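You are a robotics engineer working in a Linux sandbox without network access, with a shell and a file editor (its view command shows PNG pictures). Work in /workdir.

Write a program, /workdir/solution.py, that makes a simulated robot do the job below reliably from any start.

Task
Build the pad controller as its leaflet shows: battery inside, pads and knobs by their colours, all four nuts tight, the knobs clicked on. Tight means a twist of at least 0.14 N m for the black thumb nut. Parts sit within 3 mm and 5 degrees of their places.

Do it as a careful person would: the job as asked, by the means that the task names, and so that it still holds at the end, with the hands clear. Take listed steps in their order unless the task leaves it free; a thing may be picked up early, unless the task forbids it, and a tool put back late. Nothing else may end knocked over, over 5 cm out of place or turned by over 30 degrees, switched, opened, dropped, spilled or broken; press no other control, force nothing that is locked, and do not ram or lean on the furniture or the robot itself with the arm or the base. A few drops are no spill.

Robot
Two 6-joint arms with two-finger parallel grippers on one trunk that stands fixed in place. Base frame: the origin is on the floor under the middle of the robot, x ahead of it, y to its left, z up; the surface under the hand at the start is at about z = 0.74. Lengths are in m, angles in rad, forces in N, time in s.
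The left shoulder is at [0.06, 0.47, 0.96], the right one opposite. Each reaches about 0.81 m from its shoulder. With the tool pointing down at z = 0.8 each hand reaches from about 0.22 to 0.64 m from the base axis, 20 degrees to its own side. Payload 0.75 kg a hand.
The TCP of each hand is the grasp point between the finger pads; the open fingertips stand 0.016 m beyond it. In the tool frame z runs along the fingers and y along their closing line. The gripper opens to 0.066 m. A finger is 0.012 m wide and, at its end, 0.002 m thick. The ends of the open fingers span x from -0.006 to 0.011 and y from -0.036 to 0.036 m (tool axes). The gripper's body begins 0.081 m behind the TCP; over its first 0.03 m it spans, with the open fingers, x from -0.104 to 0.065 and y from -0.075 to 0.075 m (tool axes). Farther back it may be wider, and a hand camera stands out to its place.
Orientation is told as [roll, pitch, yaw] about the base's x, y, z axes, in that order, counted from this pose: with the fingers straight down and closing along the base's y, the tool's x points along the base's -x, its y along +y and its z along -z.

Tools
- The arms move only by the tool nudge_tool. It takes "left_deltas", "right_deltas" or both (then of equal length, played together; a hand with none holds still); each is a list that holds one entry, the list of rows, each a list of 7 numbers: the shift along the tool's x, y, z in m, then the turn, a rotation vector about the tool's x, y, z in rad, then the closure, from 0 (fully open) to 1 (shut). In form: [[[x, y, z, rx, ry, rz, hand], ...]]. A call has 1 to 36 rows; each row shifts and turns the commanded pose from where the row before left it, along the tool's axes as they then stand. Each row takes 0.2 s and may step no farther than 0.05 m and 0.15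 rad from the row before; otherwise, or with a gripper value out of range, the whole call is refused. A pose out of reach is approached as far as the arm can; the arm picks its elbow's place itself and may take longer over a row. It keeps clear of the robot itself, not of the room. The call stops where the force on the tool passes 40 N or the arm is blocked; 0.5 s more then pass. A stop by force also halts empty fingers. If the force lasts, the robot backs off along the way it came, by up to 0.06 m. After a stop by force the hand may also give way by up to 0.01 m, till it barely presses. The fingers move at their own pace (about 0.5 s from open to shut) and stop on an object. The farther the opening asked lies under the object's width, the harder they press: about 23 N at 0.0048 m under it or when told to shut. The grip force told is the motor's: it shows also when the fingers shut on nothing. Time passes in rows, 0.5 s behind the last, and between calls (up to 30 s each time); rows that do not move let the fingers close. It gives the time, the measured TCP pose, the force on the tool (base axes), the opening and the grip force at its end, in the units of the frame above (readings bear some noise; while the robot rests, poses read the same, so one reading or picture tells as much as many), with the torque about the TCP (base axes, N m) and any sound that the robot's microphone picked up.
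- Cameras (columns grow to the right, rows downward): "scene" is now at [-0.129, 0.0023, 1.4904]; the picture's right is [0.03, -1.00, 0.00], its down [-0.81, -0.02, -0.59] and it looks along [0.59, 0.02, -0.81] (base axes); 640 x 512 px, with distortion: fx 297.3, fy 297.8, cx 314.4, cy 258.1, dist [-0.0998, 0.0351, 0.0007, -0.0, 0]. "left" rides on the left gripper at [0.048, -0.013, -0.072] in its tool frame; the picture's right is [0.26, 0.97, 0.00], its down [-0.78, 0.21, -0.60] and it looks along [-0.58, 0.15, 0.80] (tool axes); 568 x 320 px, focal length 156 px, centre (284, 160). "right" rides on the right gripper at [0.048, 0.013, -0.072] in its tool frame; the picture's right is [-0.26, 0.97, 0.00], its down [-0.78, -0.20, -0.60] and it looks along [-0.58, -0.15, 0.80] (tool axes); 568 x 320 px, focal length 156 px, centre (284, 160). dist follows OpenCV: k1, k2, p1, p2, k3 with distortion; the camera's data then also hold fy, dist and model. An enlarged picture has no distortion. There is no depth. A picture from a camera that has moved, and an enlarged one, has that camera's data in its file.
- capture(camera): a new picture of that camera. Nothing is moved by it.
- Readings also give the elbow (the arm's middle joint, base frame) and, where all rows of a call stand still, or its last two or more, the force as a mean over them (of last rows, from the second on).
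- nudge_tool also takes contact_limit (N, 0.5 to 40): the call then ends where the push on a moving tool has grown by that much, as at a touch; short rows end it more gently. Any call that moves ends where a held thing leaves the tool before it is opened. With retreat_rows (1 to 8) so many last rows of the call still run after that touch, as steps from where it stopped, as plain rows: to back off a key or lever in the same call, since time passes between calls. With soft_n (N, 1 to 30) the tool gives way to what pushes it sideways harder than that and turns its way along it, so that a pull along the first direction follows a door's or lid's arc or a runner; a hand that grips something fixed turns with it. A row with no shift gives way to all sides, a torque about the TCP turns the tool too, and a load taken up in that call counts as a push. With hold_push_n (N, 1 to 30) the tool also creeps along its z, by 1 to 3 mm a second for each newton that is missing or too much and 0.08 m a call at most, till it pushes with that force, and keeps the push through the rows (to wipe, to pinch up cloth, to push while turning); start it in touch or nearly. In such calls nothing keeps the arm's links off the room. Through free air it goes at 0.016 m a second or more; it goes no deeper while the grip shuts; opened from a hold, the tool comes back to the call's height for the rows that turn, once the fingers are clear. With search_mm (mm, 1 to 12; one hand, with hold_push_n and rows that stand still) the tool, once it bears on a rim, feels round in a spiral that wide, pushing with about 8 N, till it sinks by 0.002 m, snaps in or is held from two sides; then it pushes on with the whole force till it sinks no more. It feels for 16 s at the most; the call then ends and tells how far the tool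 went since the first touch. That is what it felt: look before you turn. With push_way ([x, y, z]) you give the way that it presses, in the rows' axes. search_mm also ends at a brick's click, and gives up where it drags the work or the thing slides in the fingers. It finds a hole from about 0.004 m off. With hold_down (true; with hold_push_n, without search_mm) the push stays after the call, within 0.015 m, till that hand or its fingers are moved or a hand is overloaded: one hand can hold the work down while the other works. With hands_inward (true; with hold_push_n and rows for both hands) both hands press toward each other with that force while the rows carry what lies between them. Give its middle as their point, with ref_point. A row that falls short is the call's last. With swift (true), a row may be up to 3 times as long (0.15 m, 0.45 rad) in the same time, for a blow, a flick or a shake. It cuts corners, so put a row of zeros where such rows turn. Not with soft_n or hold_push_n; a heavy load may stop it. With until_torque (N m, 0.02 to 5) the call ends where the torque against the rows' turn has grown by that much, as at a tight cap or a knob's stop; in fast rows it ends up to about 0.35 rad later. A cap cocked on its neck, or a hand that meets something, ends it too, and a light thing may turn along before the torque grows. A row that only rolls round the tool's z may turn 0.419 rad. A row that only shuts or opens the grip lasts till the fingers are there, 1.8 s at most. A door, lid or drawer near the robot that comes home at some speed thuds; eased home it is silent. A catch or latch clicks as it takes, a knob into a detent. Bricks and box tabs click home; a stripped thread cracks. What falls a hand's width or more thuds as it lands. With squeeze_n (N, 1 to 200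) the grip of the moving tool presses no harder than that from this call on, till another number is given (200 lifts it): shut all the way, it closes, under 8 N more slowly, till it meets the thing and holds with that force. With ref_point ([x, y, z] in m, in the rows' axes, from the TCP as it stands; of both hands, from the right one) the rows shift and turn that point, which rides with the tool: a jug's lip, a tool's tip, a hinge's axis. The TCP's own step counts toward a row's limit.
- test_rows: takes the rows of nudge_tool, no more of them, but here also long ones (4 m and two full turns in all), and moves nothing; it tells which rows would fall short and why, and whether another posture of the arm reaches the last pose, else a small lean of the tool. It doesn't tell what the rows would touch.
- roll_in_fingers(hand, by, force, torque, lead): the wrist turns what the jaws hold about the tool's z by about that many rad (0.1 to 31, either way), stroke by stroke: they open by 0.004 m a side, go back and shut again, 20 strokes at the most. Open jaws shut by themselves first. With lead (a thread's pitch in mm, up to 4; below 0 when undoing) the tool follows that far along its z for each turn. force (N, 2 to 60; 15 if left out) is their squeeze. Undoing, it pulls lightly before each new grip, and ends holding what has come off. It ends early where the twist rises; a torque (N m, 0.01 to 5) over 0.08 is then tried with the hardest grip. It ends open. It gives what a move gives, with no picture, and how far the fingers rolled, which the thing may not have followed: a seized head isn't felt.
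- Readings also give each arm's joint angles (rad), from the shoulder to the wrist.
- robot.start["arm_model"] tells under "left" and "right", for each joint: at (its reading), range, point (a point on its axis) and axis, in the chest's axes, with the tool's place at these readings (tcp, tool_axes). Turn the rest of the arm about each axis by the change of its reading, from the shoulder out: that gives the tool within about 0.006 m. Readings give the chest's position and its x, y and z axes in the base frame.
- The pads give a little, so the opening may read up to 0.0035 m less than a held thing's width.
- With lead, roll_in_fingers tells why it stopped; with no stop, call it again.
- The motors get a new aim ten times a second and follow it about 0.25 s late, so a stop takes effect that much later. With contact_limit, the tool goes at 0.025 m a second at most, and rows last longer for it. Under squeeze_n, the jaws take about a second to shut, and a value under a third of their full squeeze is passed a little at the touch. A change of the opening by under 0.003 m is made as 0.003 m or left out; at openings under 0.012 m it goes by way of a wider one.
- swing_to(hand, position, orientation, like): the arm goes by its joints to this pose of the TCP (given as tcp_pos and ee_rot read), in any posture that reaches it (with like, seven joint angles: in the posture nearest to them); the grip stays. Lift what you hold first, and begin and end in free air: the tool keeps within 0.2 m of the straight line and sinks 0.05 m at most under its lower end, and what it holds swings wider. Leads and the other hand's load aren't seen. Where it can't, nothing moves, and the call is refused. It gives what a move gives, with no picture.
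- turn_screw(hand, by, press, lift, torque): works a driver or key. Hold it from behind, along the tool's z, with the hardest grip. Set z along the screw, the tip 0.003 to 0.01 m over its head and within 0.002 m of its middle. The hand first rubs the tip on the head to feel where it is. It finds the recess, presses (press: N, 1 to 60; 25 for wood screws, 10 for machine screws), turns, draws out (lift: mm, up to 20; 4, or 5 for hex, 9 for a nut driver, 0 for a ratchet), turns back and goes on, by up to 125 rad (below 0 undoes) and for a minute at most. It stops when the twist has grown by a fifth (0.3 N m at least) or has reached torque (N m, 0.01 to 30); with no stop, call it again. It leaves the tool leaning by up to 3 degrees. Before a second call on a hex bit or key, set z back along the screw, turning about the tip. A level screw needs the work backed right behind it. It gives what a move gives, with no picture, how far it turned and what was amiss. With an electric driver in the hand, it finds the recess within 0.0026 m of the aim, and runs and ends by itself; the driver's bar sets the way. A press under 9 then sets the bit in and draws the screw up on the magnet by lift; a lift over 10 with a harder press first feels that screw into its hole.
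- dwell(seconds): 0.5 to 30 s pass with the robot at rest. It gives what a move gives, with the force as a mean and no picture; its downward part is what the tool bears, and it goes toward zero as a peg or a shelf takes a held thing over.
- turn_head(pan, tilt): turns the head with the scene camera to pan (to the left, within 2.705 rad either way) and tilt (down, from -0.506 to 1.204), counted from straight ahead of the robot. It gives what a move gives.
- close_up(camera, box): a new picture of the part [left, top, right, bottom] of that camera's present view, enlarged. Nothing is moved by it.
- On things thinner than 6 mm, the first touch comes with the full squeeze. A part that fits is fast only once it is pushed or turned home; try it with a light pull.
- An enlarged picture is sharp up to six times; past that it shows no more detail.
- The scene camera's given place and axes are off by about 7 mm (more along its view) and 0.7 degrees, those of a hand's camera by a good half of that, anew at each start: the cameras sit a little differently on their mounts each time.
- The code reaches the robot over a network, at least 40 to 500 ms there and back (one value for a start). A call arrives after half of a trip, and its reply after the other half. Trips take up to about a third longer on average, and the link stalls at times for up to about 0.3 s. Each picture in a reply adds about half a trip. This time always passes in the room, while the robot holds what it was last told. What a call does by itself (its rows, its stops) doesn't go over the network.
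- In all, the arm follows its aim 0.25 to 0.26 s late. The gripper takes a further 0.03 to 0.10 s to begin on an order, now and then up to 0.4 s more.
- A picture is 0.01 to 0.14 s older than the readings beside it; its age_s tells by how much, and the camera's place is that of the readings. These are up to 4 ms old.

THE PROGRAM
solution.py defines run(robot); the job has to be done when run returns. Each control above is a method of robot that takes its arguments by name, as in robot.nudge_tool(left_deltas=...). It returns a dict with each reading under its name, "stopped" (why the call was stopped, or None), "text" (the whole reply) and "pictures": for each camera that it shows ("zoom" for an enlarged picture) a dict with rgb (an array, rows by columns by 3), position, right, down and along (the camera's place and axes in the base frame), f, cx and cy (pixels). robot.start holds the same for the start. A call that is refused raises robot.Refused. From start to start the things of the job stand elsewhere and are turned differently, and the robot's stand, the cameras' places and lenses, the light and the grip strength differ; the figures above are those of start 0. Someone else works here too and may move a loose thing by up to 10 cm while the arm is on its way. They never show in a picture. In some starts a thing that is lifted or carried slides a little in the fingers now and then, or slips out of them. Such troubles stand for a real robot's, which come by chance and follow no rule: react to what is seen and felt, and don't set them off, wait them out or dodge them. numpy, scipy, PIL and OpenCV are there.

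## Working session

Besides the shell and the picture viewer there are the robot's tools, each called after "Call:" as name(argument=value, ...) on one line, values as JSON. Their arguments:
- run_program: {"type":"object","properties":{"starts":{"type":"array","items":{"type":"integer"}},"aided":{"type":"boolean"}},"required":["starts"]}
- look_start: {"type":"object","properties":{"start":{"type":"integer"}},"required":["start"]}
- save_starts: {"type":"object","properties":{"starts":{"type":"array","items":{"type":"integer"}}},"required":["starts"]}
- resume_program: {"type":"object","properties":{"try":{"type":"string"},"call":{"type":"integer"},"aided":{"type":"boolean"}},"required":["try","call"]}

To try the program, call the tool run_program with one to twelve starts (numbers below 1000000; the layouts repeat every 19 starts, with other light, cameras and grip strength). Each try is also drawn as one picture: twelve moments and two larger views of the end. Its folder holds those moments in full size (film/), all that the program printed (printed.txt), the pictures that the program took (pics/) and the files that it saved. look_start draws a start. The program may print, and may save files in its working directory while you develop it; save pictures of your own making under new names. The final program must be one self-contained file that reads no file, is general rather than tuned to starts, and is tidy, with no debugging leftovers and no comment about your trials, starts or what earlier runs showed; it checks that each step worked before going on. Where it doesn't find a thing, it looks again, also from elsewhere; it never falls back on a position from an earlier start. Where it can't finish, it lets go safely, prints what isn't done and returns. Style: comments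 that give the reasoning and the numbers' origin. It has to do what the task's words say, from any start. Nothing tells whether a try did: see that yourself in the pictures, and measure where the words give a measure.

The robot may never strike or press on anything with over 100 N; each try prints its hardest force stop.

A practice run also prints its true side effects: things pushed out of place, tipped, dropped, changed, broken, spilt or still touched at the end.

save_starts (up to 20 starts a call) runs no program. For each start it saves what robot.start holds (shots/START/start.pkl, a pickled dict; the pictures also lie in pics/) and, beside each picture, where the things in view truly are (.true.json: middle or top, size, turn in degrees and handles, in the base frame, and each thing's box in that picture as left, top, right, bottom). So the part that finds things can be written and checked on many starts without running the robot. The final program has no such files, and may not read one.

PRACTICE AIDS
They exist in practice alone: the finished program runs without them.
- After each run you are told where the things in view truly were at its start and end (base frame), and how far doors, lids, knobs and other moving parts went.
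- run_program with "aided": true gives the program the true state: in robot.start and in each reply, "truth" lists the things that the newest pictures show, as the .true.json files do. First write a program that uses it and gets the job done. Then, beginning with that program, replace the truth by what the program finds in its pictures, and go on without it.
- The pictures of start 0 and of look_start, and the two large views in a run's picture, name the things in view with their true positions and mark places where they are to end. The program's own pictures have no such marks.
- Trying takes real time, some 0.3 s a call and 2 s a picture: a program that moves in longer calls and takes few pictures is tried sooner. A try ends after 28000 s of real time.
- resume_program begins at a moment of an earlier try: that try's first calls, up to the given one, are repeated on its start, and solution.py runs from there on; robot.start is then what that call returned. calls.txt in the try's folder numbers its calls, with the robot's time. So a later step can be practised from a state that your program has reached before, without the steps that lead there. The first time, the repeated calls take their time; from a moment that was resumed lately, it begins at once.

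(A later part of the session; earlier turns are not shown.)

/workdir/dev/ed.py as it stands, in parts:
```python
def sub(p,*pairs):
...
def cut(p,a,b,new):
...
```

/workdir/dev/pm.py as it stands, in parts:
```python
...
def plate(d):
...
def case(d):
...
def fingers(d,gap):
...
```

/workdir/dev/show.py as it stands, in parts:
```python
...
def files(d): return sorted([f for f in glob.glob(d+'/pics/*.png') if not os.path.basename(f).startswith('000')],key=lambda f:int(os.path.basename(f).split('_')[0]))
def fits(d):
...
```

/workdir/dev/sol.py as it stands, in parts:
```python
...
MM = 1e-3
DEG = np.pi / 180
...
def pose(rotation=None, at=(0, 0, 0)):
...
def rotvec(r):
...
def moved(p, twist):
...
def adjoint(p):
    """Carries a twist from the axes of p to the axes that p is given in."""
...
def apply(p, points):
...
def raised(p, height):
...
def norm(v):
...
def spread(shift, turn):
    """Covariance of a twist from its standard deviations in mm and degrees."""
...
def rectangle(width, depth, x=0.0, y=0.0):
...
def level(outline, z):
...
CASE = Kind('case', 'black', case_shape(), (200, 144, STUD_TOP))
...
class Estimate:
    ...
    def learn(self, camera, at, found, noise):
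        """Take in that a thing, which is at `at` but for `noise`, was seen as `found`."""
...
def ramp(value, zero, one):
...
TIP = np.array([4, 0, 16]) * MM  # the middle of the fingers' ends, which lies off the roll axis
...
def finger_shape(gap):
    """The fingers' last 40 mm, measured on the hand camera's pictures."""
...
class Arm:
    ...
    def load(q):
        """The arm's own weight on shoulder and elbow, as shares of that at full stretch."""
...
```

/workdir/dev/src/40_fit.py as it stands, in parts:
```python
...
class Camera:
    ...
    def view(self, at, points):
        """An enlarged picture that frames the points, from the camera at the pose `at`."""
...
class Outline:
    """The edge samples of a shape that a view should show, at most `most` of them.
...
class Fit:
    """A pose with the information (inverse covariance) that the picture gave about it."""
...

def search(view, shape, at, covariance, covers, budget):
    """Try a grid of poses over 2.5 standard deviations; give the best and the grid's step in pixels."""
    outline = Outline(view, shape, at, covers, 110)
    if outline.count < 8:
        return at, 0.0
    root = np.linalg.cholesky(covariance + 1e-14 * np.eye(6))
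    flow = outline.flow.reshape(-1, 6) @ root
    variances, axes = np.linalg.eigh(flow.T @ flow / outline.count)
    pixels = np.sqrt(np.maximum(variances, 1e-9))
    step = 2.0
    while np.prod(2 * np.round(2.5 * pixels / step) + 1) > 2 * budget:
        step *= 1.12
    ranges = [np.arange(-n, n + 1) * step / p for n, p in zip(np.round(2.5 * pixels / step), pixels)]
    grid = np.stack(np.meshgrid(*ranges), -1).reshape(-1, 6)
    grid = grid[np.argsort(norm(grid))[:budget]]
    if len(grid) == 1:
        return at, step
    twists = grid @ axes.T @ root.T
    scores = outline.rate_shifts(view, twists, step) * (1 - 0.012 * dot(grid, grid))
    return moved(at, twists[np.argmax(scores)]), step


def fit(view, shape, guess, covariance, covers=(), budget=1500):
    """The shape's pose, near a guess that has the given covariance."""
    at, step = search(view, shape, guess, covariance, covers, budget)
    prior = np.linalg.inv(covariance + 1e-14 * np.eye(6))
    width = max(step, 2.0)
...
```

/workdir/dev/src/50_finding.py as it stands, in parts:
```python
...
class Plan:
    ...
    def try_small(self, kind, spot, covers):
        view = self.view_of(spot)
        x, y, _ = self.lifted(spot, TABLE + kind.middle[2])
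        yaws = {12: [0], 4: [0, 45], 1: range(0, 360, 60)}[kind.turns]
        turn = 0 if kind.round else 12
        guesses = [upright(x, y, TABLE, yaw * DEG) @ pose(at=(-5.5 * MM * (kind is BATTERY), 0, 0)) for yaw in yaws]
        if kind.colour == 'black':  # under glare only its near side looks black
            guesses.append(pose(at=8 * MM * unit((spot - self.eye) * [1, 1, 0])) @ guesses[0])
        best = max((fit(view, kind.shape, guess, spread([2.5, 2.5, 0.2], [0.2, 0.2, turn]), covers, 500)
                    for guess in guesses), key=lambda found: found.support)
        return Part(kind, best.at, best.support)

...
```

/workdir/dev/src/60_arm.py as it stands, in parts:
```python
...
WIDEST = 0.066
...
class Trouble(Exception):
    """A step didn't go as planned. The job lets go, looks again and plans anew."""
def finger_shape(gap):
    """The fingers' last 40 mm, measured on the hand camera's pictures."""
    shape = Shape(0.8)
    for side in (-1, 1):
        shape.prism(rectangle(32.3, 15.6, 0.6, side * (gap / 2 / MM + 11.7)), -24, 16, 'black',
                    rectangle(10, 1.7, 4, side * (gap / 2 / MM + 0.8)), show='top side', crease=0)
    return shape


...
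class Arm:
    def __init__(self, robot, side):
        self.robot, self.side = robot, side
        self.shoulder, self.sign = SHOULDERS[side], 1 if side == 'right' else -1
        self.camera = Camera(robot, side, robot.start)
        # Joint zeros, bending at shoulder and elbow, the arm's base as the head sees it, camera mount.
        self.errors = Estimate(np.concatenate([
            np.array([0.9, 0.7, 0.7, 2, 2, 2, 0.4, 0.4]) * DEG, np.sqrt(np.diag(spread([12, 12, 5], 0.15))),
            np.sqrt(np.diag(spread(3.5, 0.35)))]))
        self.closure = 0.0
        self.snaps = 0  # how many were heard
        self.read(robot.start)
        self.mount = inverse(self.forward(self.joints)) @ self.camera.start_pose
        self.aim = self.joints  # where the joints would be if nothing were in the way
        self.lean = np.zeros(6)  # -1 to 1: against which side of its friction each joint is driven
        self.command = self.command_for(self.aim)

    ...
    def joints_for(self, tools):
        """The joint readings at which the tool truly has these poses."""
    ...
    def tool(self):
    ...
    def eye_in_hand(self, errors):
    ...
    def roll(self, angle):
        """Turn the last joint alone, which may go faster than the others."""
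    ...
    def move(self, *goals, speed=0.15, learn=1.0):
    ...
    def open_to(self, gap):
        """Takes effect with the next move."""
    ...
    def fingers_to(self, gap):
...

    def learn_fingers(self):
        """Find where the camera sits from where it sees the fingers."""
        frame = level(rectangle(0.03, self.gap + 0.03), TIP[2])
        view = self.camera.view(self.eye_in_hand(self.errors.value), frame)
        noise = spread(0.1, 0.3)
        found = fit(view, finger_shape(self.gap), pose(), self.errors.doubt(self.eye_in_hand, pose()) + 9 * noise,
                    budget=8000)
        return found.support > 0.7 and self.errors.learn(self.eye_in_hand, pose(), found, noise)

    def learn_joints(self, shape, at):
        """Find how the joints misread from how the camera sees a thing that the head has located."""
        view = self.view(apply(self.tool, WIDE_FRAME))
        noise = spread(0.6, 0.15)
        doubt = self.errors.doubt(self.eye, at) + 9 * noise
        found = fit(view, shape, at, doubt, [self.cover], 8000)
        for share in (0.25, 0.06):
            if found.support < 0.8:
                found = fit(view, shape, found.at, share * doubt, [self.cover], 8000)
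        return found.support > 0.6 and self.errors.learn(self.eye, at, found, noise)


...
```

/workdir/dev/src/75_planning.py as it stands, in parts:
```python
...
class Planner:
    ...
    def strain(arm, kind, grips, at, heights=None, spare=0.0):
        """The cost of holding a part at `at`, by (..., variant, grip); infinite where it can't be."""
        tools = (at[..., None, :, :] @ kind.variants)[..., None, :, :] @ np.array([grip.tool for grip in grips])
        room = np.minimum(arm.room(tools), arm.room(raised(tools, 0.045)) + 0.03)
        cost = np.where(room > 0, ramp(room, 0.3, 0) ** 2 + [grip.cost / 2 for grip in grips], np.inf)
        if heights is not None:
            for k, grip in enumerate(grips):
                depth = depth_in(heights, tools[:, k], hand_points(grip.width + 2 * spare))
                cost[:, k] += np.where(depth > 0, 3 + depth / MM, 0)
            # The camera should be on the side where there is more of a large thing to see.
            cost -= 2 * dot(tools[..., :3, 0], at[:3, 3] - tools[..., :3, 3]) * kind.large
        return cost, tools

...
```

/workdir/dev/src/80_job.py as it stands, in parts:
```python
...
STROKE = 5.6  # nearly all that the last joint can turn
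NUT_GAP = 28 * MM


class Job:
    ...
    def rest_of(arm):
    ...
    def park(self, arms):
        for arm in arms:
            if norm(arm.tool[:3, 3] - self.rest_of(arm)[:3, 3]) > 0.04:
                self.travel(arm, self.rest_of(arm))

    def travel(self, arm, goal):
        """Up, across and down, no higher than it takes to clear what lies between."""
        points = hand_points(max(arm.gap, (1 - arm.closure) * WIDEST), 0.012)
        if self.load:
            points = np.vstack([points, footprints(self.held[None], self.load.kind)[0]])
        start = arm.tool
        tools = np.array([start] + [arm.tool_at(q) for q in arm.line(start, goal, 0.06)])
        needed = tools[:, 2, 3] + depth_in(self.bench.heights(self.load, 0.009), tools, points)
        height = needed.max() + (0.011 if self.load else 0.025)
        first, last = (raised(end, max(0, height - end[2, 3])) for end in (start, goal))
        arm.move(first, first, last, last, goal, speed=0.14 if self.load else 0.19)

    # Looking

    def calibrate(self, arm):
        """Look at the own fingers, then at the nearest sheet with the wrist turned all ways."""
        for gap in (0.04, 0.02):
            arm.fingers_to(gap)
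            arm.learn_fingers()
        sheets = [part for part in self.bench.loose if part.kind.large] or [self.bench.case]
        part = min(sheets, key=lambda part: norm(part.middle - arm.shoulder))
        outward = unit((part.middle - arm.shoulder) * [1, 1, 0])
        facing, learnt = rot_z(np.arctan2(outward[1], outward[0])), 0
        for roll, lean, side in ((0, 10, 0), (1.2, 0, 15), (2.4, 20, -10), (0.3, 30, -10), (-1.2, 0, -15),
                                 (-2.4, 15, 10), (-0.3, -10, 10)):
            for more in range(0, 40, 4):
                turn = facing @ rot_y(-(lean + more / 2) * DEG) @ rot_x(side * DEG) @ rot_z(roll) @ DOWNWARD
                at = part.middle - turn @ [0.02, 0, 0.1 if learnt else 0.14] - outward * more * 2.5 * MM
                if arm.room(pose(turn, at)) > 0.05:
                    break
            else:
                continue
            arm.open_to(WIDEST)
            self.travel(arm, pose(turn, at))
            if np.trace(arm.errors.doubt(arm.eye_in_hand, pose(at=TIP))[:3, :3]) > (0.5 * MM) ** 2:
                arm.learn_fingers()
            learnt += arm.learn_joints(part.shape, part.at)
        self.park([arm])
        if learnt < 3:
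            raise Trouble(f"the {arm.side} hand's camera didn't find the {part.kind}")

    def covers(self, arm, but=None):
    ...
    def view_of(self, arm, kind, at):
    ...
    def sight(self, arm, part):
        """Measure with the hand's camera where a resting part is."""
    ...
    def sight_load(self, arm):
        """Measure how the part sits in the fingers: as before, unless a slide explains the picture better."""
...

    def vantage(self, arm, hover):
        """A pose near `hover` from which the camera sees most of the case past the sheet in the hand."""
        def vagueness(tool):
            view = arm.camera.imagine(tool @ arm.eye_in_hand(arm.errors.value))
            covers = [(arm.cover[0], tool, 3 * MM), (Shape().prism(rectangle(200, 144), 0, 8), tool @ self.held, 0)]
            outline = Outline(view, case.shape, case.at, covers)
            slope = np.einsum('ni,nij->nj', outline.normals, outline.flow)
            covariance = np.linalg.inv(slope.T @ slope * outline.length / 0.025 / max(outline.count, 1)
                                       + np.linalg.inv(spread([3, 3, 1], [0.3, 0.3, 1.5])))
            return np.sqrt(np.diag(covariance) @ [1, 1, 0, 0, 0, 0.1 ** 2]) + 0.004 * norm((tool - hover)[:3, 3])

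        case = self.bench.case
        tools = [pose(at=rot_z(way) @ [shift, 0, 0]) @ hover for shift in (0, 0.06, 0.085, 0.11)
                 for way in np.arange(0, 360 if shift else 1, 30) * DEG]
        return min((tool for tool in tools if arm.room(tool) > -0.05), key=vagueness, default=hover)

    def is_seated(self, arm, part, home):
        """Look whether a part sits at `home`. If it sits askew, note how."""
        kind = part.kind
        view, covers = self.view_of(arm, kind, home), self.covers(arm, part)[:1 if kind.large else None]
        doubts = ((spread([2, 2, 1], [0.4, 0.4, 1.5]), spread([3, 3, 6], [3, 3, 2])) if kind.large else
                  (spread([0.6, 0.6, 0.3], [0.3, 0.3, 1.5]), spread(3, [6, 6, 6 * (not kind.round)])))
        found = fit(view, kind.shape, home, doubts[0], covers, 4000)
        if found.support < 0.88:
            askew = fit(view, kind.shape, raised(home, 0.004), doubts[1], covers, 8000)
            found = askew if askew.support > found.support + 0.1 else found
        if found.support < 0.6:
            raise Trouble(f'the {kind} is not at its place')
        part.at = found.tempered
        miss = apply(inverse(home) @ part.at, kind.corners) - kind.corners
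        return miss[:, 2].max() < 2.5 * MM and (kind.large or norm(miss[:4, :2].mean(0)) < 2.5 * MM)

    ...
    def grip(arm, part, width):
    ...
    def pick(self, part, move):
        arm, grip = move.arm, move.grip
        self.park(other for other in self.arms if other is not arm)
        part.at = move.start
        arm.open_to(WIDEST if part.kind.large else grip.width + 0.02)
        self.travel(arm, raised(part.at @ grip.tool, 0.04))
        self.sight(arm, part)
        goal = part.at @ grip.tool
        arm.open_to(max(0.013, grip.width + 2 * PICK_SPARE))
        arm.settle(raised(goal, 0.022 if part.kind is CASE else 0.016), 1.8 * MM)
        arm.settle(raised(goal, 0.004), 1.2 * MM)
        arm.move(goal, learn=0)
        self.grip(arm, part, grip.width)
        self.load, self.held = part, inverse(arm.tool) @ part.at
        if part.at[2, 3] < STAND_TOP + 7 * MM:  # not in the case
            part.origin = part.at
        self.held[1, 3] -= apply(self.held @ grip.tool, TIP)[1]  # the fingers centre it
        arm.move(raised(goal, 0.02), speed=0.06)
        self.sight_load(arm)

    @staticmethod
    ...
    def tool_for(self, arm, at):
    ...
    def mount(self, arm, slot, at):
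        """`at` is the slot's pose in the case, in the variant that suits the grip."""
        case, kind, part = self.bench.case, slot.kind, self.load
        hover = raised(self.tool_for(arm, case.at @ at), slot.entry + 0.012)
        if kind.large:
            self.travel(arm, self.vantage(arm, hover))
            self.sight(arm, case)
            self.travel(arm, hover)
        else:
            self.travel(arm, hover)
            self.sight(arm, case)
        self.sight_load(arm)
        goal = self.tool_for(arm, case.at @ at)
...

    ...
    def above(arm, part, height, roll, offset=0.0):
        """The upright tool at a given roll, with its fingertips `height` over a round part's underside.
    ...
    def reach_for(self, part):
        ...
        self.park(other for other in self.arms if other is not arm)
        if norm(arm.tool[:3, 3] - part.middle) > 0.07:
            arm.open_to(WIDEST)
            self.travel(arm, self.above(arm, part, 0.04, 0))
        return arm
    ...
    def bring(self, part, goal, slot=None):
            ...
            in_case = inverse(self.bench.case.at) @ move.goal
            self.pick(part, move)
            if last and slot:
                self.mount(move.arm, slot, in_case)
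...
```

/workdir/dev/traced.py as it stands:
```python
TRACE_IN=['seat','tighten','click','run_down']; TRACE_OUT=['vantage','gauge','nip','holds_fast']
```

```bash
cd /workdir && grep "TROUBLE\|survey  =" runs/022_start7/trace.txt | sed -n 3,9p | sed 's/ -\?0.[0-9] y[-0-9.]* t[0-9.]*//g' | cut -c1-520; python dev/show.py runs/022_start1 2 640 75- runs/022_start7 139 runs/022_start9 130 runs/022_start6 131
```

```text
 104    154     survey  = None case(569.5 -94.8); board(527.8 225.3 17.0 y-12.6 t11.6); plate(602.6 -351.8 18.6 y-86.1 t0.1); red pad(446.8 78.8); blue pad(373.1 168.1); nut(493.0 -403.4); green pad(378.2 95.7); orange knob(329.6 -71.9); green pad(459.8 29.5); nut(400.4 -305.0); blue pad(301.0 158.5); nut(446.3 222.7); orange knob(332.4 -390.1); yellow pad(381.6 239.9); nut(388.5 -224.4); black knob(357.4 -275.6); black knob(323.4 -234.6); purple knob(346.5 -125.0); battery(406.9 -66.9); red pad(310.5 222.9) [6 cal
 193    263       survey  = None case(345.4 4.8); board(528.0 225.5 16.5 y-12.6 t11.6); plate(602.4 -351.7 18.8 y-86.1 t0.1); blue pad(373.0 168.0); nut(493.0 -403.4); battery(454.9 -322.7); green pad(441.5 139.7); nut(400.3 -304.9); green pad(460.0 29.4); orange knob(444.2 -252.6); orange knob(332.4 -390.1); nut(388.5 -224.4); black knob(357.3 -275.5); yellow pad(381.6 239.9); nut(417.7 -153.1); black knob(323.4 -234.6); blue pad(301.0 158.4); purple knob(346.4 -125.0); red pad(310.5 222.8) [6 calls] [2.2 cpu]
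 263    353     survey  = None case(346.4 4.4 1.2 y90.5 t0.1); plate(602.4 -351.7 18.8 y-86.1 t0.1); blue pad(373.1 168.1); nut(493.0 -403.4); green pad(441.4 139.6); green pad(460.0 29.5); orange knob(444.2 -252.6); nut(400.4 -304.9); black knob(357.4 -275.6); nut(388.5 -224.4); yellow pad(381.6 239.9); orange knob(332.4 -390.1); black knob(323.5 -234.7); nut(417.7 -153.1); purple knob(346.4 -125.0); yellow pad(503.5 215.6); red pad(310.5 222.9); blue pad(301.0 158.5) [5 calls] [1.9 cpu]
 419    539   TROUBLE step no red pad is to be seen
 425    544     survey  = None case(344.8 5.3 1.4 y90.6 t0.1); plate(602.4 -351.7 18.8 y-86.1 t0.1); nut(493.0 -403.4); green pad(441.4 139.6); nut(400.4 -304.9); orange knob(332.4 -390.1); orange knob(444.1 -252.6); black knob(357.4 -275.5); nut(388.5 -224.4); yellow pad(381.5 239.9); black knob(323.5 -234.6); nut(417.7 -153.0); purple knob(346.4 -125.0) [5 calls] [1.8 cpu]
 425    544   TROUBLE step no red pad is to be seen
 430    544     survey  = None case(345.2 5.4); plate(602.4 -351.7 18.8 y-86.1 t0.1); red pad(447.1 78.8); nut(493.0 -403.5); nut(400.4 -305.0); green pad(441.5 139.7); orange knob(444.2 -252.6); nut(388.5 -224.4); orange knob(332.4 -390.1); yellow pad(381.6 239.9); black knob(323.4 -234.6); black knob(357.4 -275.5); nut(417.6 -153.0); purple knob(346.4 -125.1) [5 calls] [1.8 cpu]
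```

View /tmp/a.png

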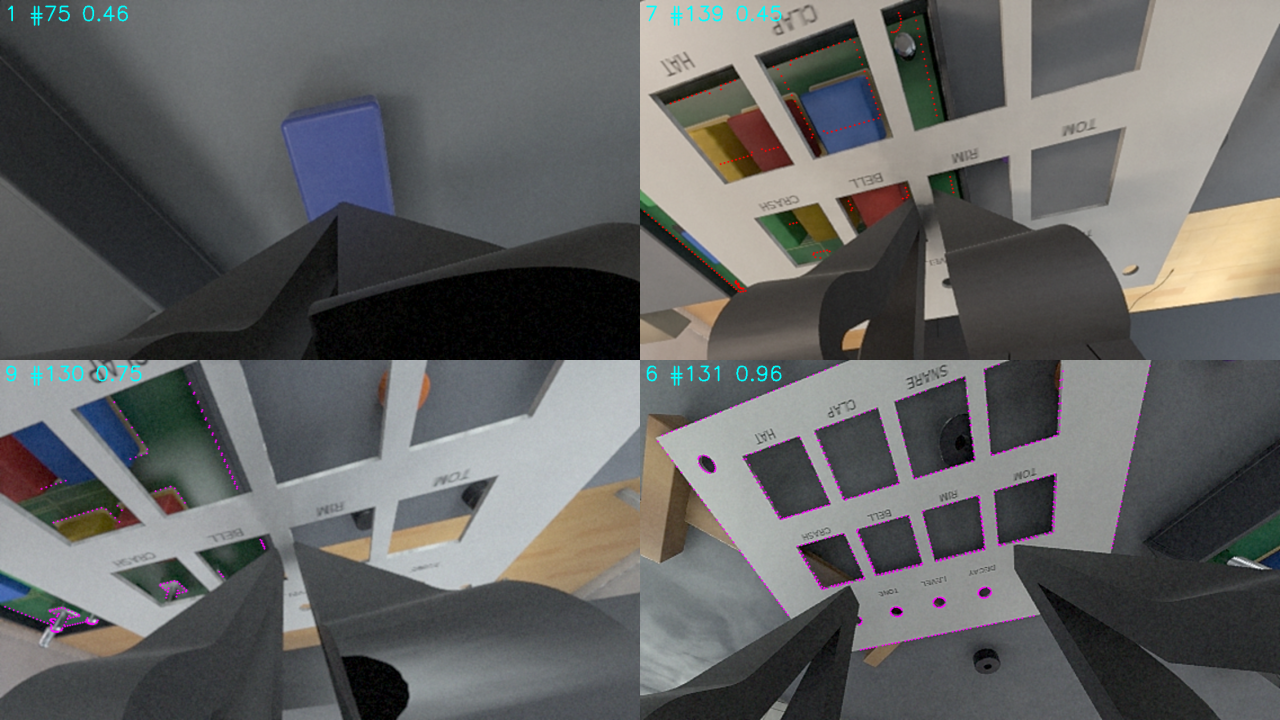

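```bash
cd /workdir
python - <<'E'
import sys; sys.path.insert(0,'dev')
from ed import *
import inspect; print(inspect.getsource(sub)); print(inspect.getsource(cut))
E
cat dev/tools.py | head -50; cat dev/src/30_parts.py | sed -n 1,126p; sed -n 1,60p dev/src/10_geometry.py | grep -n "def \|^[A-Z]"; grep -n "def " dev/src/10_geometry.py | tail -12
```

```text
def sub(p,*pairs):
    p='/workdir/dev/src/'+p if '/' not in p else p; s=open(p).read()
    for a,b in pairs:
        assert s.count(a)==1,(p,a,s.count(a)); s=s.replace(a,b)
    open(p,'w').write(s)

def cut(p,a,b,new):
    p='/workdir/dev/src/'+p if '/' not in p else p; s=open(p).read(); i=s.index(a); j=s.index(b,i) if b else len(s); open(p,'w').write(s[:i]+new+s[j:])

import sys,glob,json,os
os.environ['OPENBLAS_NUM_THREADS']='1'
sys.path.insert(0,'/workdir/dev')
from sol import *
from rec import load
np.set_printoptions(precision=2,suppress=True,linewidth=200)
def campose(p): 
    U,_,V=np.linalg.svd(np.array([p['right'],p['down'],p['along']]).T); return pose(U@V,p['position'])
def pics(d):
    """list of (call no, name, kw, reply, picture dict with file)"""
    L=load(d); fs=sorted([f for f in glob.glob(d+'/pics/*.png') if not os.path.basename(f).startswith('000')],key=lambda f:int(os.path.basename(f).split('_')[0]))
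    out=[]; last=L[0][3]
    for n,name,kw,r,dt in L[1:]:
        if 'left_joint angles' in r: last=r
        if name in('capture','close_up'):
            p=dict(list(r['pictures'].values())[0]); p['file']=fs[len(out)]; out.append((n,name,kw,{**last,**r},p))
    return out
def view(p,at=None): return View({**p,'rgb':cv2.imread(p['file'])[...,::-1]},np.eye(4) if at is None else at)
def draw(v,items,S=2,im=None,col=(0,0,255)):
    if im is None: im=cv2.resize(np.uint8((v.rgb[...,::-1]/255)**.7*255),None,fx=S,fy=S,interpolation=cv2.INTER_CUBIC)
    for sh,at,cov in items:
        o=Outline(v,sh,at,cov,2000)
        for p in o.pixels: cv2.circle(im,tuple(int(x) for x in np.round(((p+.5)*S-.5)*16)),12,col,-1,cv2.LINE_AA,4)
    return im
def sheet(ims,cols,f='/tmp/a.png',w=None):
    if w: ims=[cv2.resize(i,(w,int(i.shape[0]*w/i.shape[1])),interpolation=cv2.INTER_AREA) for i in ims]
    h=max(i.shape[0] for i in ims); w=max(i.shape[1] for i in ims)
    W=np.zeros((h*((len(ims)+cols-1)//cols),w*cols,3),'u1')
    for k,i in enumerate(ims): W[h*(k//cols):h*(k//cols)+i.shape[0],w*(k%cols):w*(k%cols)+i.shape[1]]=i
    cv2.imwrite(f,W)
def tool(r,h):
    a=r[h+'_ee_rot']; return pose(rot_z(a[2])@rot_y(a[1])@rot_x(a[0])@np.diag([-1.,1,-1]),r[h+'_tcp_pos'])
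U6=np.r_[[MM]*3,[DEG]*3]
def bundle(groups,names,D,widths=(4,3,2,1.5,1,1,.8),pri=2.0):
    """groups: list of dict(at, guess, cov, views=[(view, builder(D), covers)]); refines D[names] and at."""
    for w in widths:
        H=np.eye(len(names))/pri**2; g=np.zeros(len(names)); back=[]; cache={}
        for G in groups:
            A=[];B=[];r=[];W=[]
            for v,b,cov in G['views']:
                if b not in cache: cache[b]=[b(D)]+[b({**D,n:D[n]+1e-3}) for n in names]
                S=cache[b]; o=Outline(v,S[0],G['at'],cov,1500)
                if o.count<8: continue
                J=[]
                for s in S[1:]:
                    o2=Outline(v,s,G['at'],cov,1500)
                    j=dot(o2.pixels-o.pixels,o.normals)/1e-3 if o2.count==o.count else np.zeros(o.count)
                    J.append(np.where(abs(j)<100,j,0))
                i,off,rat=o.candidates(v,int(2*w+2))
                vo=rat**2*np.exp(-.5*(off/w)**2); sh=vo/(np.bincount(i,vo,o.count)[i]+.15)*o.weights[i]


# ---------------------------------------------------------------------------------------------
# The kit. Sizes (mm) were measured on enlarged pictures. Each part's origin is the middle of its
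# underside; seen from the case's orange stripe, x runs to the right and y to the back.
# ---------------------------------------------------------------------------------------------

STUDS = [(-86, -58), (86, 58), (86, -58), (-86, 58)]  # crosswise, the order to tighten them in
SWITCHES = [(x, y) for y in (2, -42) for x in (-54, -18, 18, 54)]
SHAFTS = [(x, 45) for x in (-58, -29, 0, 29, 58)]
# The leaflet's view from above, in the order of the two lists before.
PAD_COLOURS = ['red', 'yellow', 'green', 'blue', 'blue', 'red', 'yellow', 'green']
KNOB_COLOURS = ['orange', 'black', 'purple', 'black', 'orange']
FEET, FLOOR_TOP, BAY_TOP, POST_TOP, WALL_TOP, STUD_TOP = 3.4, 7.1, 16.1, 28.0, 36.9, 51.2
BOARD_THICKNESS, PLATE_THICKNESS = 1.6, 2.0
BOARD_TOP, PLATE_TOP = POST_TOP + BOARD_THICKNESS, WALL_TOP + PLATE_THICKNESS
PAD_TOP, SHAFT_TOP = BOARD_TOP + 15, BOARD_TOP + 19.6
STAND_TOP = TABLE + 18 * MM  # the plate is laid out on a stand


def pin_shape(length, colour, spacing):
    """A stud or a pot's shaft, with the origin at its bevelled top."""
    shape = Shape(spacing).prism(circle(5.6), -length, -1.5, colour, show='side top', crease=0)
    return shape.prism(circle(5.6), -1.5, 0, colour, circle(3.6), show='top', crease=0)


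def case_shape():
    shape = Shape(2.5)
    shape.prism(rectangle(200, 144), FEET, WALL_TOP, 'black', rounding=0.5, crease=0.8, solid=False)
    shape.brink(rectangle(194.4, 138.4), WALL_TOP, UP, 'black', hole=True, beyond='black', crease=1)
    for side in (-1, 1):
        shape.prism(rectangle(200, 2.8, 0, side * 70.6), FEET, WALL_TOP)
        shape.prism(rectangle(2.8, 144, side * 98.6, 0), FEET, WALL_TOP)
    shape.prism(rectangle(196, 140), FEET, FLOOR_TOP)
    stripe = rectangle(120, 5.9, 0, 19.85)
    shape.printed(np.insert(stripe, 1, -72.1, 1), np.array([0, -1.0, 0]), 'orange', 'black')
    shape.spacing = 1.2
    shape.printed(level(rectangle(11.8, 24.2, -17.1), FLOOR_TOP), UP, 'gold', 'black')
    for side in (-1, 1):
        for outline in (rectangle(3, 34.4, side * 26.75), rectangle(13.25, 3, side * 18.6, 15.7),
                        rectangle(13.25, 3, side * 18.6, -15.7)):
            shape.prism(outline, FLOOR_TOP, BAY_TOP, 'grey', show='top', beyond='black', crease=1)
    for x, y in STUDS:
        shape.prism(circle(13.8, x, y), FEET, POST_TOP, 'black', show='top', beyond='black')
        shape.add(pin_shape(STUD_TOP - WALL_TOP, 'white', 1.2), pose(at=np.array([x, y, STUD_TOP]) * MM))
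    return shape


def board_shape():
    top = BOARD_THICKNESS
    shape = Shape(2.5).prism(rectangle(190, 134), 0, top, 'resist', crease=0.2)
    for x, y in STUDS:
        shape.hole(circle(7, x, y), 0, top, 'resist')
    for x, y in SWITCHES:
        body = rectangle(17.4, 17.4, x, y)
        shape.printed(level(rectangle(29.8, 29.8, x, y), top), UP, 'white', 'resist')
        shape.prism(body, top, top + 2.5, 'white', beyond='gold', crease=0)
        shape.prism(body, top + 2.5, top + 5.8, 'white', rectangle(13.2, 13.2, x, y), show='top',
                    beyond='gold', crease=0.3)
    for x, y in SHAFTS:
        shape.prism(rectangle(12.3, 12.3, x, y), top, top + 6, 'steel', show='top', beyond='resist')
        shape.add(pin_shape(13.6, 'steel', 2.5), pose(at=np.array([x, y, SHAFT_TOP - POST_TOP]) * MM))
    return shape


def plate_shape():
    top = PLATE_THICKNESS
    shape = Shape(2.5).prism(rectangle(200, 144), 0, top, 'white', solid=False)
    for outline in ([circle(7.1, *at) for at in STUDS] + [circle(8.05, *at) for at in SHAFTS]
                    + [rectangle(29, 29, *at) for at in SWITCHES]):
        shape.hole(outline, 0, top, 'white')
    for depth, y in ((55.5, 44.25), (15, -20), (15.5, -64.25)):
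        shape.prism(rectangle(200, depth, 0, y), 0, top)
    for width, x in ((31.5, -84.25), (7, -36), (7, 0), (7, 36), (31.5, 84.25)):
        shape.prism(rectangle(width, 73, x, -20), 0, top)
    return shape


def battery_shape():
    shape = Shape(1.2).prism(rectangle(44.7, 26.1, 1.65), 0, 17, 'navy', rounding=1.5, crease=0.1)
    shape.edges[shape.edges[:, 0] < -12 * MM, 12:15] = tone(COLOURS['gold'])
    shape.edge(np.array([-12, -11.5, 16]), np.array([-12, 11.5, 16]), UP, np.array([1, 0, 0]), 'gold', PRINTED, 'navy')
    return shape


def pad_shape(colour):
    return Shape(1).prism(rectangle(25.8, 25.8), 0, 15, colour, rounding=1.5, crease=0.2)


def nut_shape():
    shape = Shape(1).prism(circle(20.7), 4, 15, 'black', rounding=0.5, crease=0.8)
    shape.prism(circle(12.6), 0, 4, 'black', show='side foot')
    for z, face, turn in ((15, UP, 1), (0, -UP, -1)):
        shape.printed(level(circle(6.6)[::turn], z), face, 'black', 'grey')
    return shape


def knob_shape(colour):
    crease = 0.8 if colour == 'black' else 0.2
    shape = Shape(1).prism(circle(15), 0, 9.5, colour, rounding=0.6, crease=0.1)
    return shape.prism(circle(14.7), 8.5, 17, colour, rounding=1, show='top side', crease=crease)


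class Kind:
    """`turns` is how many turns about its own z leave a part as it was (12 stands for round)."""

    def __init__(self, name, colour, shape, size, turns=1):
        self.name, self.colour, self.shape, self.turns = name, colour, shape, turns
        self.size = np.array(size) * MM
        self.middle = self.size * UP / 2
        self.corners = np.vstack([level(rectangle(*self.size[:2]), z) for z in (0, self.size[2])])
        self.variants = np.array([upright(0, 0, 0, 2 * np.pi * k / turns) for k in range(turns)])
        self.large = size[0] > 100
        self.round = turns == 12

    def __str__(self):
        return f'{self.colour} {self.name}' if self.name in ('pad', 'knob') else self.name


CASE = Kind('case', 'black', case_shape(), (200, 144, STUD_TOP))
BOARD = Kind('board', 'green', board_shape(), (190, 134, 21))
PLATE = Kind('plate', 'white', plate_shape(), (200, 144, PLATE_THICKNESS))
BATTERY = Kind('battery', 'navy', battery_shape(), (48, 26, 17))
NUT = Kind('nut', 'black', nut_shape(), (21, 21, 15), 12)
PADS = {colour: Kind('pad', colour, pad_shape(colour), (26, 26, 15), 4) for colour in set(PAD_COLOURS)}
KNOBS = {colour: Kind('knob', colour, knob_shape(colour), (15, 15, 17), 12) for colour in set(KNOB_COLOURS)}
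7:MM = 1e-3
8:DEG = np.pi / 180
9:UP = np.array([0.0, 0.0, 1.0])
10:TABLE = 0.74  # this and the shoulders' places are from the task
11:SHOULDERS = dict(left=np.array([0.06, 0.47, 0.96]), right=np.array([0.06, -0.47, 0.96]))
18:def pose(rotation=None, at=(0, 0, 0)):
26:def rot(vector):
30:def rot_x(a):
35:def rot_y(a):
40:def rot_z(a):
45:def rotvec(r):
53:def inverse(p):
57:def moved(p, twist):
74:def apply(p, points):
78:def raised(p, height):
82:def upright(x, y, z, yaw=0.0):
86:def yaw_of(p):
90:def tilt_of(p):
94:def wrap(angle, period=2 * np.pi):
98:def norm(v):
103:def unit(v):
107:def dot(a, b):
111:def cross(a, b):
116:def spread(shift, turn):
122:def level_spread(p, shift, turn):
```

```bash
cd /workdir && python - <<'E'
import sys; sys.path.insert(0,'dev')
from ed import *
sub('40_fit.py',
('''def search(view, shape, at, covariance, covers, budget):
    """Try a grid of poses over 2.5 standard deviations; give the best and the grid's step in pixels."""
    outline = Outline(view, shape, at, covers, 110)
    if outline.count < 8:
        return at, 0.0
''','''def search(view, shape, at, covariance, covers, budget):
    """Rate a grid of poses over 2.5 standard deviations; give its peaks, with its step in pixels."""
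    outline = Outline(view, shape, at, covers, 110)
    if outline.count < 8:
        return
'''),
('''    if len(grid) == 1:
        return at, step
''',''),
('''    return moved(at, twists[np.argmax(scores)]), step


def fit(view, shape, guess, covariance, covers=(), budget=1500):
    """The shape's pose, near a guess that has the given covariance."""
    at, step = search(view, shape, guess, covariance, covers, budget)
''','''    while scores.max() >= 0:
        best = scores.argmax()
        yield moved(at, twists[best]), step
        scores[norm((grid - grid[best]) * pixels) < 1.5 * step] = -1


def fit(view, shape, guess, covariance, covers=(), budget=1500, tries=4):
    """The shape's pose, near a guess that has the given covariance."""
    best = Fit(guess)
    for at, step in itertools.islice(search(view, shape, guess, covariance, covers, budget), tries):
        found = refine(view, shape, at, step, guess, covariance, covers)
        if found.support > best.support + 0.03:
            best = found
        if best.support > 0.9:
            break
    return best


def refine(view, shape, at, step, guess, covariance, covers):
'''))
sub('50_finding.py',("[0.2, 0.2, turn]), covers, 500)","[0.2, 0.2, turn]), covers, 500, 1)"))
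E
python dev/build.py; cat > dev/t_fing.py <<'E'
import sys; sys.path.insert(0,'/workdir/dev')
from tools import *
from show import fits,files
import time
D=[]
for d in sorted(glob.glob('runs/022_*')+sys.argv[1:]):
    L=[x for x in load(d)]; P=[]; last=None
    for x in L:
        if 'left_finger_gap' in x[3]: last=x[3]
        if x[3]['pictures']: P.append((x,last))
    fs=files(d); first={}
    for f in fits(d):
        if 'learn_fingers' in f[1]:
            x,last=P[f[0]-1]; side=x[2]['camera']; first.setdefault(side,f)
            p=dict(x[3]['pictures']['zoom']); p['file']=fs[f[0]-1+len(fs)-len(P)]
            v=view(p,first[side][4]); gap=last[side+'_finger_gap']
            cov=spread([5,5,7],0.35); A=adjoint(v.at); cov=A@cov@A.T+9*spread(0.1,0.3)
            t=time.time(); o=''
            for tries in (1,12):
                r=fit(v,finger_shape(gap),pose(),cov,budget=20000,tries=tries)
                o+=f' s{r.support:.2f} {v.at[:3,:3].T@(apply(r.at,TIP)-TIP)*1e3} {rotvec(r.at[:3,:3])/DEG if tries>1 else ""}'
            print(d[-6:],side[0],f'{gap*1e3:.0f}',o,f'{time.time()-t:.1f}')
E
python dev/t_fing.py
```

```text
start1 l 40  s1.00 [-1.05  2.23  3.76]  s1.00 [-1.05  2.23  3.76] [0.31 0.02 0.18] 0.4
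start1 l 20  s1.00 [-1.06  2.32  3.31]  s1.00 [-1.06  2.32  3.31] [0.2  0.02 0.16] 0.3
start1 r 40  s0.97 [ -2.32  -1.25 -11.61]  s0.97 [ -2.32  -1.25 -11.61] [ 0.28 -0.22 -0.44] 0.3
start1 r 20  s0.97 [ -2.3   -1.15 -12.  ]  s0.97 [ -2.3   -1.15 -12.  ] [ 0.24 -0.23 -0.54] 0.3
start2 l 40  s1.00 [-0.61  0.93  1.46]  s1.00 [-0.61  0.93  1.46] [0.3  0.03 0.46] 0.3
start2 l 20  s1.00 [-0.62  0.86  1.78]  s1.00 [-0.62  0.86  1.78] [0.3  0.01 0.56] 0.3
start2 r 40  s0.86 [-2.44  1.27 -6.57]  s0.86 [-2.44  1.27 -6.57] [-0.04 -0.18 -0.54] 0.4
start2 r 20  s0.83 [ -1.79   2.19 -10.1 ]  s0.83 [ -1.79   2.19 -10.1 ] [ 0.81 -0.07  1.05] 0.4
start3 l 40  s0.93 [-2.15 -4.   -5.11]  s0.93 [-2.15 -4.   -5.11] [ 0.09 -0.33  0.52] 0.3
start3 l 20  s0.85 [ -3.07  -1.42 -14.2 ]  s0.92 [-2.16 -3.99 -5.17] [ 0.27 -0.34  0.73] 0.3
start3 r 40  s0.92 [ 3.47 -1.31 -4.03]  s0.92 [ 3.47 -1.31 -4.03] [-0.33 -0.74 -0.3 ] 0.3
start3 r 20  s0.92 [ 3.48 -1.34 -3.92]  s0.92 [ 3.48 -1.34 -3.92] [-0.4  -0.75 -0.44] 0.3
start4 l 40  s1.00 [ 1.99  2.39 -0.3 ]  s1.00 [ 1.99  2.39 -0.3 ] [-0.14 -0.51  0.06] 0.3
start4 l 20  s1.00 [2.01 2.33 0.04]  s1.00 [2.01 2.33 0.04] [-0.13 -0.56  0.17] 0.3
start4 r 40  s1.00 [-4.5   5.15  6.54]  s1.00 [-4.5   5.15  6.54] [ 0.15 -0.76 -0.05] 0.3
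start4 r 20  s0.99 [-4.48  5.12  6.74]  s0.99 [-4.48  5.12  6.74] [ 0.23 -0.78  0.11] 0.3
start5 l 40  s0.95 [-0.76  1.97  3.41]  s0.95 [-0.76  1.97  3.41] [ 0.16 -0.37  0.18] 0.3
start5 l 20  s1.00 [-0.76  1.89  3.83]  s1.00 [-0.76  1.89  3.83] [ 0.11 -0.4   0.25] 0.3
start5 r 40  s0.87 [ 0.86  2.23 -3.62]  s0.87 [ 0.86  2.23 -3.62] [ 0.14  0.06 -0.32] 0.4
start5 r 20  s0.81 [ 1.82  3.71 -9.92]  s0.84 [ 0.86  2.11 -3.13] [ 0.21  0.07 -0.42] 0.4
start6 l 40  s0.99 [ 4.7  -0.67 -4.74]  s0.99 [ 4.7  -0.67 -4.74] [ 0.07 -0.03  0.11] 0.3
start6 l 20  s1.00 [ 4.72 -0.74 -4.39]  s1.00 [ 4.72 -0.74 -4.39] [ 0.14 -0.08  0.25] 0.3
start6 r 40  s1.00 [ 5.59  3.97 -1.53]  s1.00 [ 5.59  3.97 -1.53] [ 0.05 -1.22 -0.35] 0.3
start6 r 20  s1.00 [ 5.6   3.9  -1.12]  s1.00 [ 5.6   3.9  -1.12] [ 0.14 -1.2  -0.41] 0.3
start7 l 40  s1.00 [-1.54  0.62  2.64]  s1.00 [-1.54  0.62  2.64] [-0.01 -0.1   0.4 ] 0.3
start7 l 20  s1.00 [-1.54  0.61  2.69]  s1.00 [-1.54  0.61  2.69] [-0.05 -0.1   0.46] 0.3
start7 r 40  s0.81 [0.2  2.25 1.44]  s0.81 [0.2  2.25 1.44] [-0.29 -0.26  0.24] 0.4
start7 r 20  s0.89 [0.19 2.23 1.54]  s0.89 [0.19 2.23 1.54] [-0.08 -0.27  0.26] 0.4
start8 l 40  s1.00 [-2.63  3.97 -0.58]  s1.00 [-2.63  3.97 -0.58] [ 0.05 -0.73 -0.27] 0.3
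start8 l 20  s1.00 [-2.64  3.92 -0.25]  s1.00 [-2.64  3.92 -0.25] [-0.01 -0.76 -0.21] 0.3
start8 r 40  s0.94 [  0.26  -0.86 -12.65]  s0.94 [  0.26  -0.86 -12.65] [-0.16 -0.63 -0.74] 0.3
start8 r 20  s1.00 [  0.26  -0.93 -12.32]  s1.00 [  0.26  -0.93 -12.32] [-0.25 -0.68 -0.9 ] 0.3
start9 l 40  s0.90 [2.89 1.53 3.48]  s0.90 [2.89 1.53 3.48] [ 0.19 -0.22 -0.08] 0.4
start9 l 20  s0.97 [2.94 1.3  4.68]  s0.97 [2.94 1.3  4.68] [ 0.31 -0.32  0.13] 0.3
start9 r 40  s0.89 [  1.55   2.64 -10.97]  s0.89 [  1.55   2.64 -10.97] [ 0.14 -0.36 -0.04] 0.4
start9 r 20  s0.89 [  1.54   2.46 -10.1 ]  s0.89 [  1.54   2.46 -10.1 ] [ 0.06 -0.3  -0.26] 0.4
```

```bash
cd /workdir && python - <<'E'
import sys; sys.path.insert(0,'dev')
from ed import *
sub('60_arm.py',("show='top side', crease=0)","show='top side', crease=0.8)"))
E
python dev/build.py; sed -i 's/spread(\[5,5,7\],0.35)/spread([3.5,3.5,7],0.4)/' dev/t_fing.py; python dev/t_fing.py | awk '{print}' | grep " r \|start3\|start9" | cut -c1-75
```

```text
start1 r 40  s0.97 [ -2.3   -1.28 -11.46]  s0.97 [ -2.3   -1.28 -11.46] [ 0
start1 r 20  s0.98 [ -2.28  -1.19 -11.79]  s0.98 [ -2.28  -1.19 -11.79] [ 0
start2 r 40  s0.90 [-2.41  1.22 -6.4 ]  s0.90 [-2.41  1.22 -6.4 ] [ 0.55 -0
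start2 r 20  s0.86 [ -1.78   2.28 -10.53]  s0.86 [ -1.78   2.28 -10.53] [ 0
start3 l 40  s0.96 [-2.17 -4.07 -4.98]  s0.96 [-2.17 -4.07 -4.98] [-0.44 -0
start3 l 20  s0.94 [-2.2  -4.01 -5.05]  s0.94 [-2.2  -4.01 -5.05] [-0.49 -0
start3 r 40  s0.94 [ 3.49 -1.37 -3.9 ]  s0.94 [ 3.49 -1.37 -3.9 ] [ 0.15 -0
start3 r 20  s0.95 [ 3.52 -1.31 -3.96]  s0.95 [ 3.52 -1.31 -3.96] [ 0.17 -0
start4 r 40  s0.99 [-4.43  5.15  6.62]  s0.99 [-4.43  5.15  6.62] [ 0.56 -0
start4 r 20  s0.99 [-4.47  5.13  6.77]  s0.99 [-4.47  5.13  6.77] [ 0.26 -0
start5 r 40  s0.92 [ 0.91  2.16 -3.39]  s0.92 [ 0.91  2.16 -3.39] [0.83 0.0
start5 r 20  s0.88 [ 0.93  2.18 -3.22]  s0.88 [ 0.93  2.18 -3.22] [ 0.76 -0
start6 r 40  s0.98 [ 5.64  3.93 -1.39]  s0.98 [ 5.64  3.93 -1.39] [ 0.63 -1
start6 r 20  s0.96 [ 5.64  3.93 -1.21]  s0.96 [ 5.64  3.93 -1.21] [ 0.63 -1
start7 r 40  s0.88 [0.26 2.21 1.58]  s0.88 [0.26 2.21 1.58] [ 0.41 -0.22  0
start7 r 20  s0.91 [0.24 2.28 1.54]  s0.91 [0.24 2.28 1.54] [ 0.36 -0.34  0
start8 r 40  s0.89 [  0.28  -0.89 -12.51]  s0.89 [  0.28  -0.89 -12.51] [ 0
start8 r 20  s1.00 [  0.28  -0.97 -12.09]  s1.00 [  0.28  -0.97 -12.09] [ 0
start9 l 40  s0.94 [2.84 1.5  3.63]  s0.94 [2.84 1.5  3.63] [-0.33 -0.19 -0
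start9 l 20  s0.98 [2.92 1.26 4.9 ]  s0.98 [2.92 1.26 4.9 ] [-0.07 -0.23 -0
start9 r 40  s0.93 [  1.6    2.59 -10.86]  s0.93 [  1.6    2.59 -10.86] [ 0
start9 r 20  s0.93 [  1.61   2.53 -10.3 ]  s0.93 [  1.61   2.53 -10.3 ] [ 0
```

```bash
cd /workdir && python - <<'E'
import sys; sys.path.insert(0,'dev')
from ed import *
sub('60_arm.py',("np.sqrt(np.diag(spread(3.5, 0.35)))]))","np.sqrt(np.diag(spread([3.5, 3.5, 7], 0.4)))]))"))
cut('60_arm.py','    def learn_fingers(self):','    def learn_joints','''    def learn_fingers(self):
        """Find where the camera sits from where it sees the fingers.

        Their glossy inner faces can pass for background, so two openings have to agree.
        """
        noise, fits = spread(0.1, 0.4), []
        doubt = self.errors.doubt(self.eye_in_hand, pose()) + 4 * noise
        for gap in (0.055, 0.03, 0.042):
            self.fingers_to(gap)
            view = self.camera.view(self.eye_in_hand(self.errors.value), level(rectangle(0.04, gap + 0.045), TIP[2]))
            found = fit(view, finger_shape(self.gap), pose(), doubt, budget=20000, tries=12)
            if found.support > 0.8:
                for other in fits:
                    if norm(apply(found.at, TIP) - apply(other.at, TIP)) < 0.9 * MM:
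                        return all(self.errors.learn(self.eye_in_hand, pose(), one, noise) for one in (other, found))
                fits.append(found)
        return False

''')
cut('80_job.py','''        for gap in (0.04, 0.02):''','''        sheets = [part''','''        for roll in (0, 0.8, 0.8, -2.4, -0.8):  # each roll gives another light and background
            arm.roll(roll)
            if arm.learn_fingers():
                break
        else:
            raise Trouble(f"the {arm.side} hand's camera didn't find its fingers")
''')
sub('80_job.py',('''            if np.trace(arm.errors.doubt(arm.eye_in_hand, pose(at=TIP))[:3, :3]) > (0.5 * MM) ** 2:
                arm.learn_fingers()
''',''),
("if norm(arm.tool[:3, 3] - self.rest_of(arm)[:3, 3]) > 0.04:","if norm(arm.tool[:3, 3] - self.rest_of(arm)[:3, 3]) > 0.04 or abs(arm.rolled) > 0.3:"),
("height = needed.max() + (0.011 if self.load else 0.025)","height = needed.max() + (0.011 if self.load and self.load.kind is not CASE else 0.022)"),
("        arm.move(raised(goal, 0.02), speed=0.06)\n        self.sight_load(arm)","""        for lift in (0.02, 0.028) if part.kind.large else (0.02,):  # a weight takes two goes, as the arm sags
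            arm.move(raised(goal, lift), speed=0.06)
        self.sight_load(arm)"""))
cut('80_job.py','    def vantage(self','    def is_seated','''    def check_unmoved(self, arm, part):
        """A sheet in the hand leaves too little in sight to measure the case, but enough to miss it."""
        found = fit(self.view_of(arm, part.kind, part.at), part.shape, part.at, spread(1.5, 0.4), self.covers(arm, part))
        part.lost = found.length > 0.15 and found.support < 0.3
        if part.lost:
            raise Trouble(f'the {part.kind} has been moved')

''')
cut('80_job.py','        hover = raised(self.tool_for(arm, case.at @ at)','        self.sight_load(arm)\n        goal = self.tool_for(arm, case.at @ at)','''        self.travel(arm, raised(self.tool_for(arm, case.at @ at), slot.entry + HOVER))
        (self.check_unmoved if kind.large else self.sight)(arm, case)
''')
sub('80_job.py',("NUT_GAP = 28 * MM\n","NUT_GAP = 28 * MM\nHOVER = 12 * MM\n"),
("""            self.pick(part, move)
            if last and slot:""","""            if last and slot and part.kind.large:  # measure the case before the sheet hides it
                self.approach(move.arm, raised(move.goal @ move.grip.tool, slot.entry + 2 * HOVER), WIDEST)
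                self.sight(move.arm, self.bench.case)
            self.pick(part, move)
            if last and slot:"""),
("""        self.park(other for other in self.arms if other is not arm)
        part.at = move.start
        arm.open_to(WIDEST if part.kind.large else grip.width + 0.02)
        self.travel(arm, raised(part.at @ grip.tool, 0.04))
""","""        part.at = move.start
        self.approach(arm, raised(part.at @ grip.tool, 0.04), WIDEST if part.kind.large else grip.width + 0.02)
"""),
("""        self.park(other for other in self.arms if other is not arm)
        if norm(arm.tool[:3, 3] - part.middle) > 0.07:
            arm.open_to(WIDEST)
            self.travel(arm, self.above(arm, part, 0.04, 0))
""","""        if norm(arm.tool[:3, 3] - part.middle) > 0.07:
            self.approach(arm, self.above(arm, part, 0.04, 0), WIDEST)
"""),
("""    # Looking
""","""    def approach(self, arm, goal, gap):
        self.park(other for other in self.arms if other is not arm)
        arm.open_to(gap)
        self.travel(arm, goal)

    # Looking
"""))
sub('75_planning.py',("""        if heights is not None:
            for k, grip""","""        if kind is CASE:  # from some 0.93 of its full load on, the shoulder can't lift the case as well
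            cost += 6 * ramp(arm.load(arm.joints_for(tools))[..., 1], 0.85, 0.94) ** 2
        if heights is not None:
            for k, grip"""))
E
sed -i "s/'vantage',/'check_unmoved',/" dev/traced.py; python dev/build.py; cat dev/t_detect.py; ls runs/022_start4/*.pkl
```

```text
import sys; sys.path.insert(0,'dev')
import time
from tools import *
KINDS=[BATTERY,NUT,*PADS.values(),*KNOBS.values()]
ims=[]
for s in (19,20,21,22,23,24,26,30,32,34):
    P=pics(f'runs/006_start{s}'); T=P[0][3]['truth']; C=campose(P[1][4])
    t=time.time(); plan=Plan([view(p[4],C) for p in P[1:4]]); t1=time.time()
    L=[]; txt=''
    for kind,z,k,cov0 in ((CASE,.74,5,spread([4,4,6],[.7,.7,2])),(BOARD,.75,6,spread([4,4,8],[6,6,3])),(PLATE,.758,7,spread([3,3,6],[.7,.7,2]))):
        v=view(P[k][4],C)
        for g in plan.large_guesses(kind,z):
            ray=np.r_[unit(apply(inverse(g),C[:3,3])),0,0,0]
            cov=cov0.copy(); cov[2,2]=1e-6; cov+=np.outer(ray,ray)*.02**2
            f=fit(v,kind.shape,g,cov,budget=4000); f=fit(v,kind.shape,plan.gold_end_first(f.at) if kind is CASE else f.at,spread(2,.7))
            tr=[x for x in T if x['name'].endswith(kind.name)][0]
            txt+=f' {kind} {f.support:.2f}/{wrap(yaw_of(f.at)-tr["yaw"]*DEG)/DEG:.0f}'
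            if f.support>.7: L.append(Part(kind,f.at)); break
    t2=time.time(); S=plan.small_parts(KINDS,L); t3=time.time()
    print(s,txt,np.array([t1-t,t2-t1,t3-t2])); print('    ',len(S),' '.join(f'{p.kind.colour[:3]}{p.kind.name[0]}{p.support*100:.0f}' for p in sorted(S,key=lambda p:(p.kind.name,p.kind.colour))))
    im=np.uint8(np.clip(np.exp((plan.tones+[4.5,0,0])@np.linalg.inv(TONE_AXES).T)-10,0,255))[...,::-1].copy()
    b=plan.bare(L+S); im[b]=im[b]*.6+[0,90,0]
    for p in L+S:
        i,j=cells(plan.lifted(p.middle,TABLE)); cv2.circle(im,(int(j),int(i)),3 if p.kind.name=='knob' else 12,(0,0,255),1)
    ims.append(im[::-1,::-1])
sheet(ims[:9],3,w=620)
runs/022_start4/fits.pkl
runs/022_start4/log.pkl
runs/022_start4/state_0048_slot0.pkl
runs/022_start4/state_0059_slot0.pkl
runs/022_start4/state_0171_slot0.pkl
runs/022_start4/state_0177_slot0.pkl
runs/022_start4/state_0183_slot0.pkl
runs/022_start4/state_0189_slot0.pkl
runs/022_start4/state_0195_slot0.pkl
```

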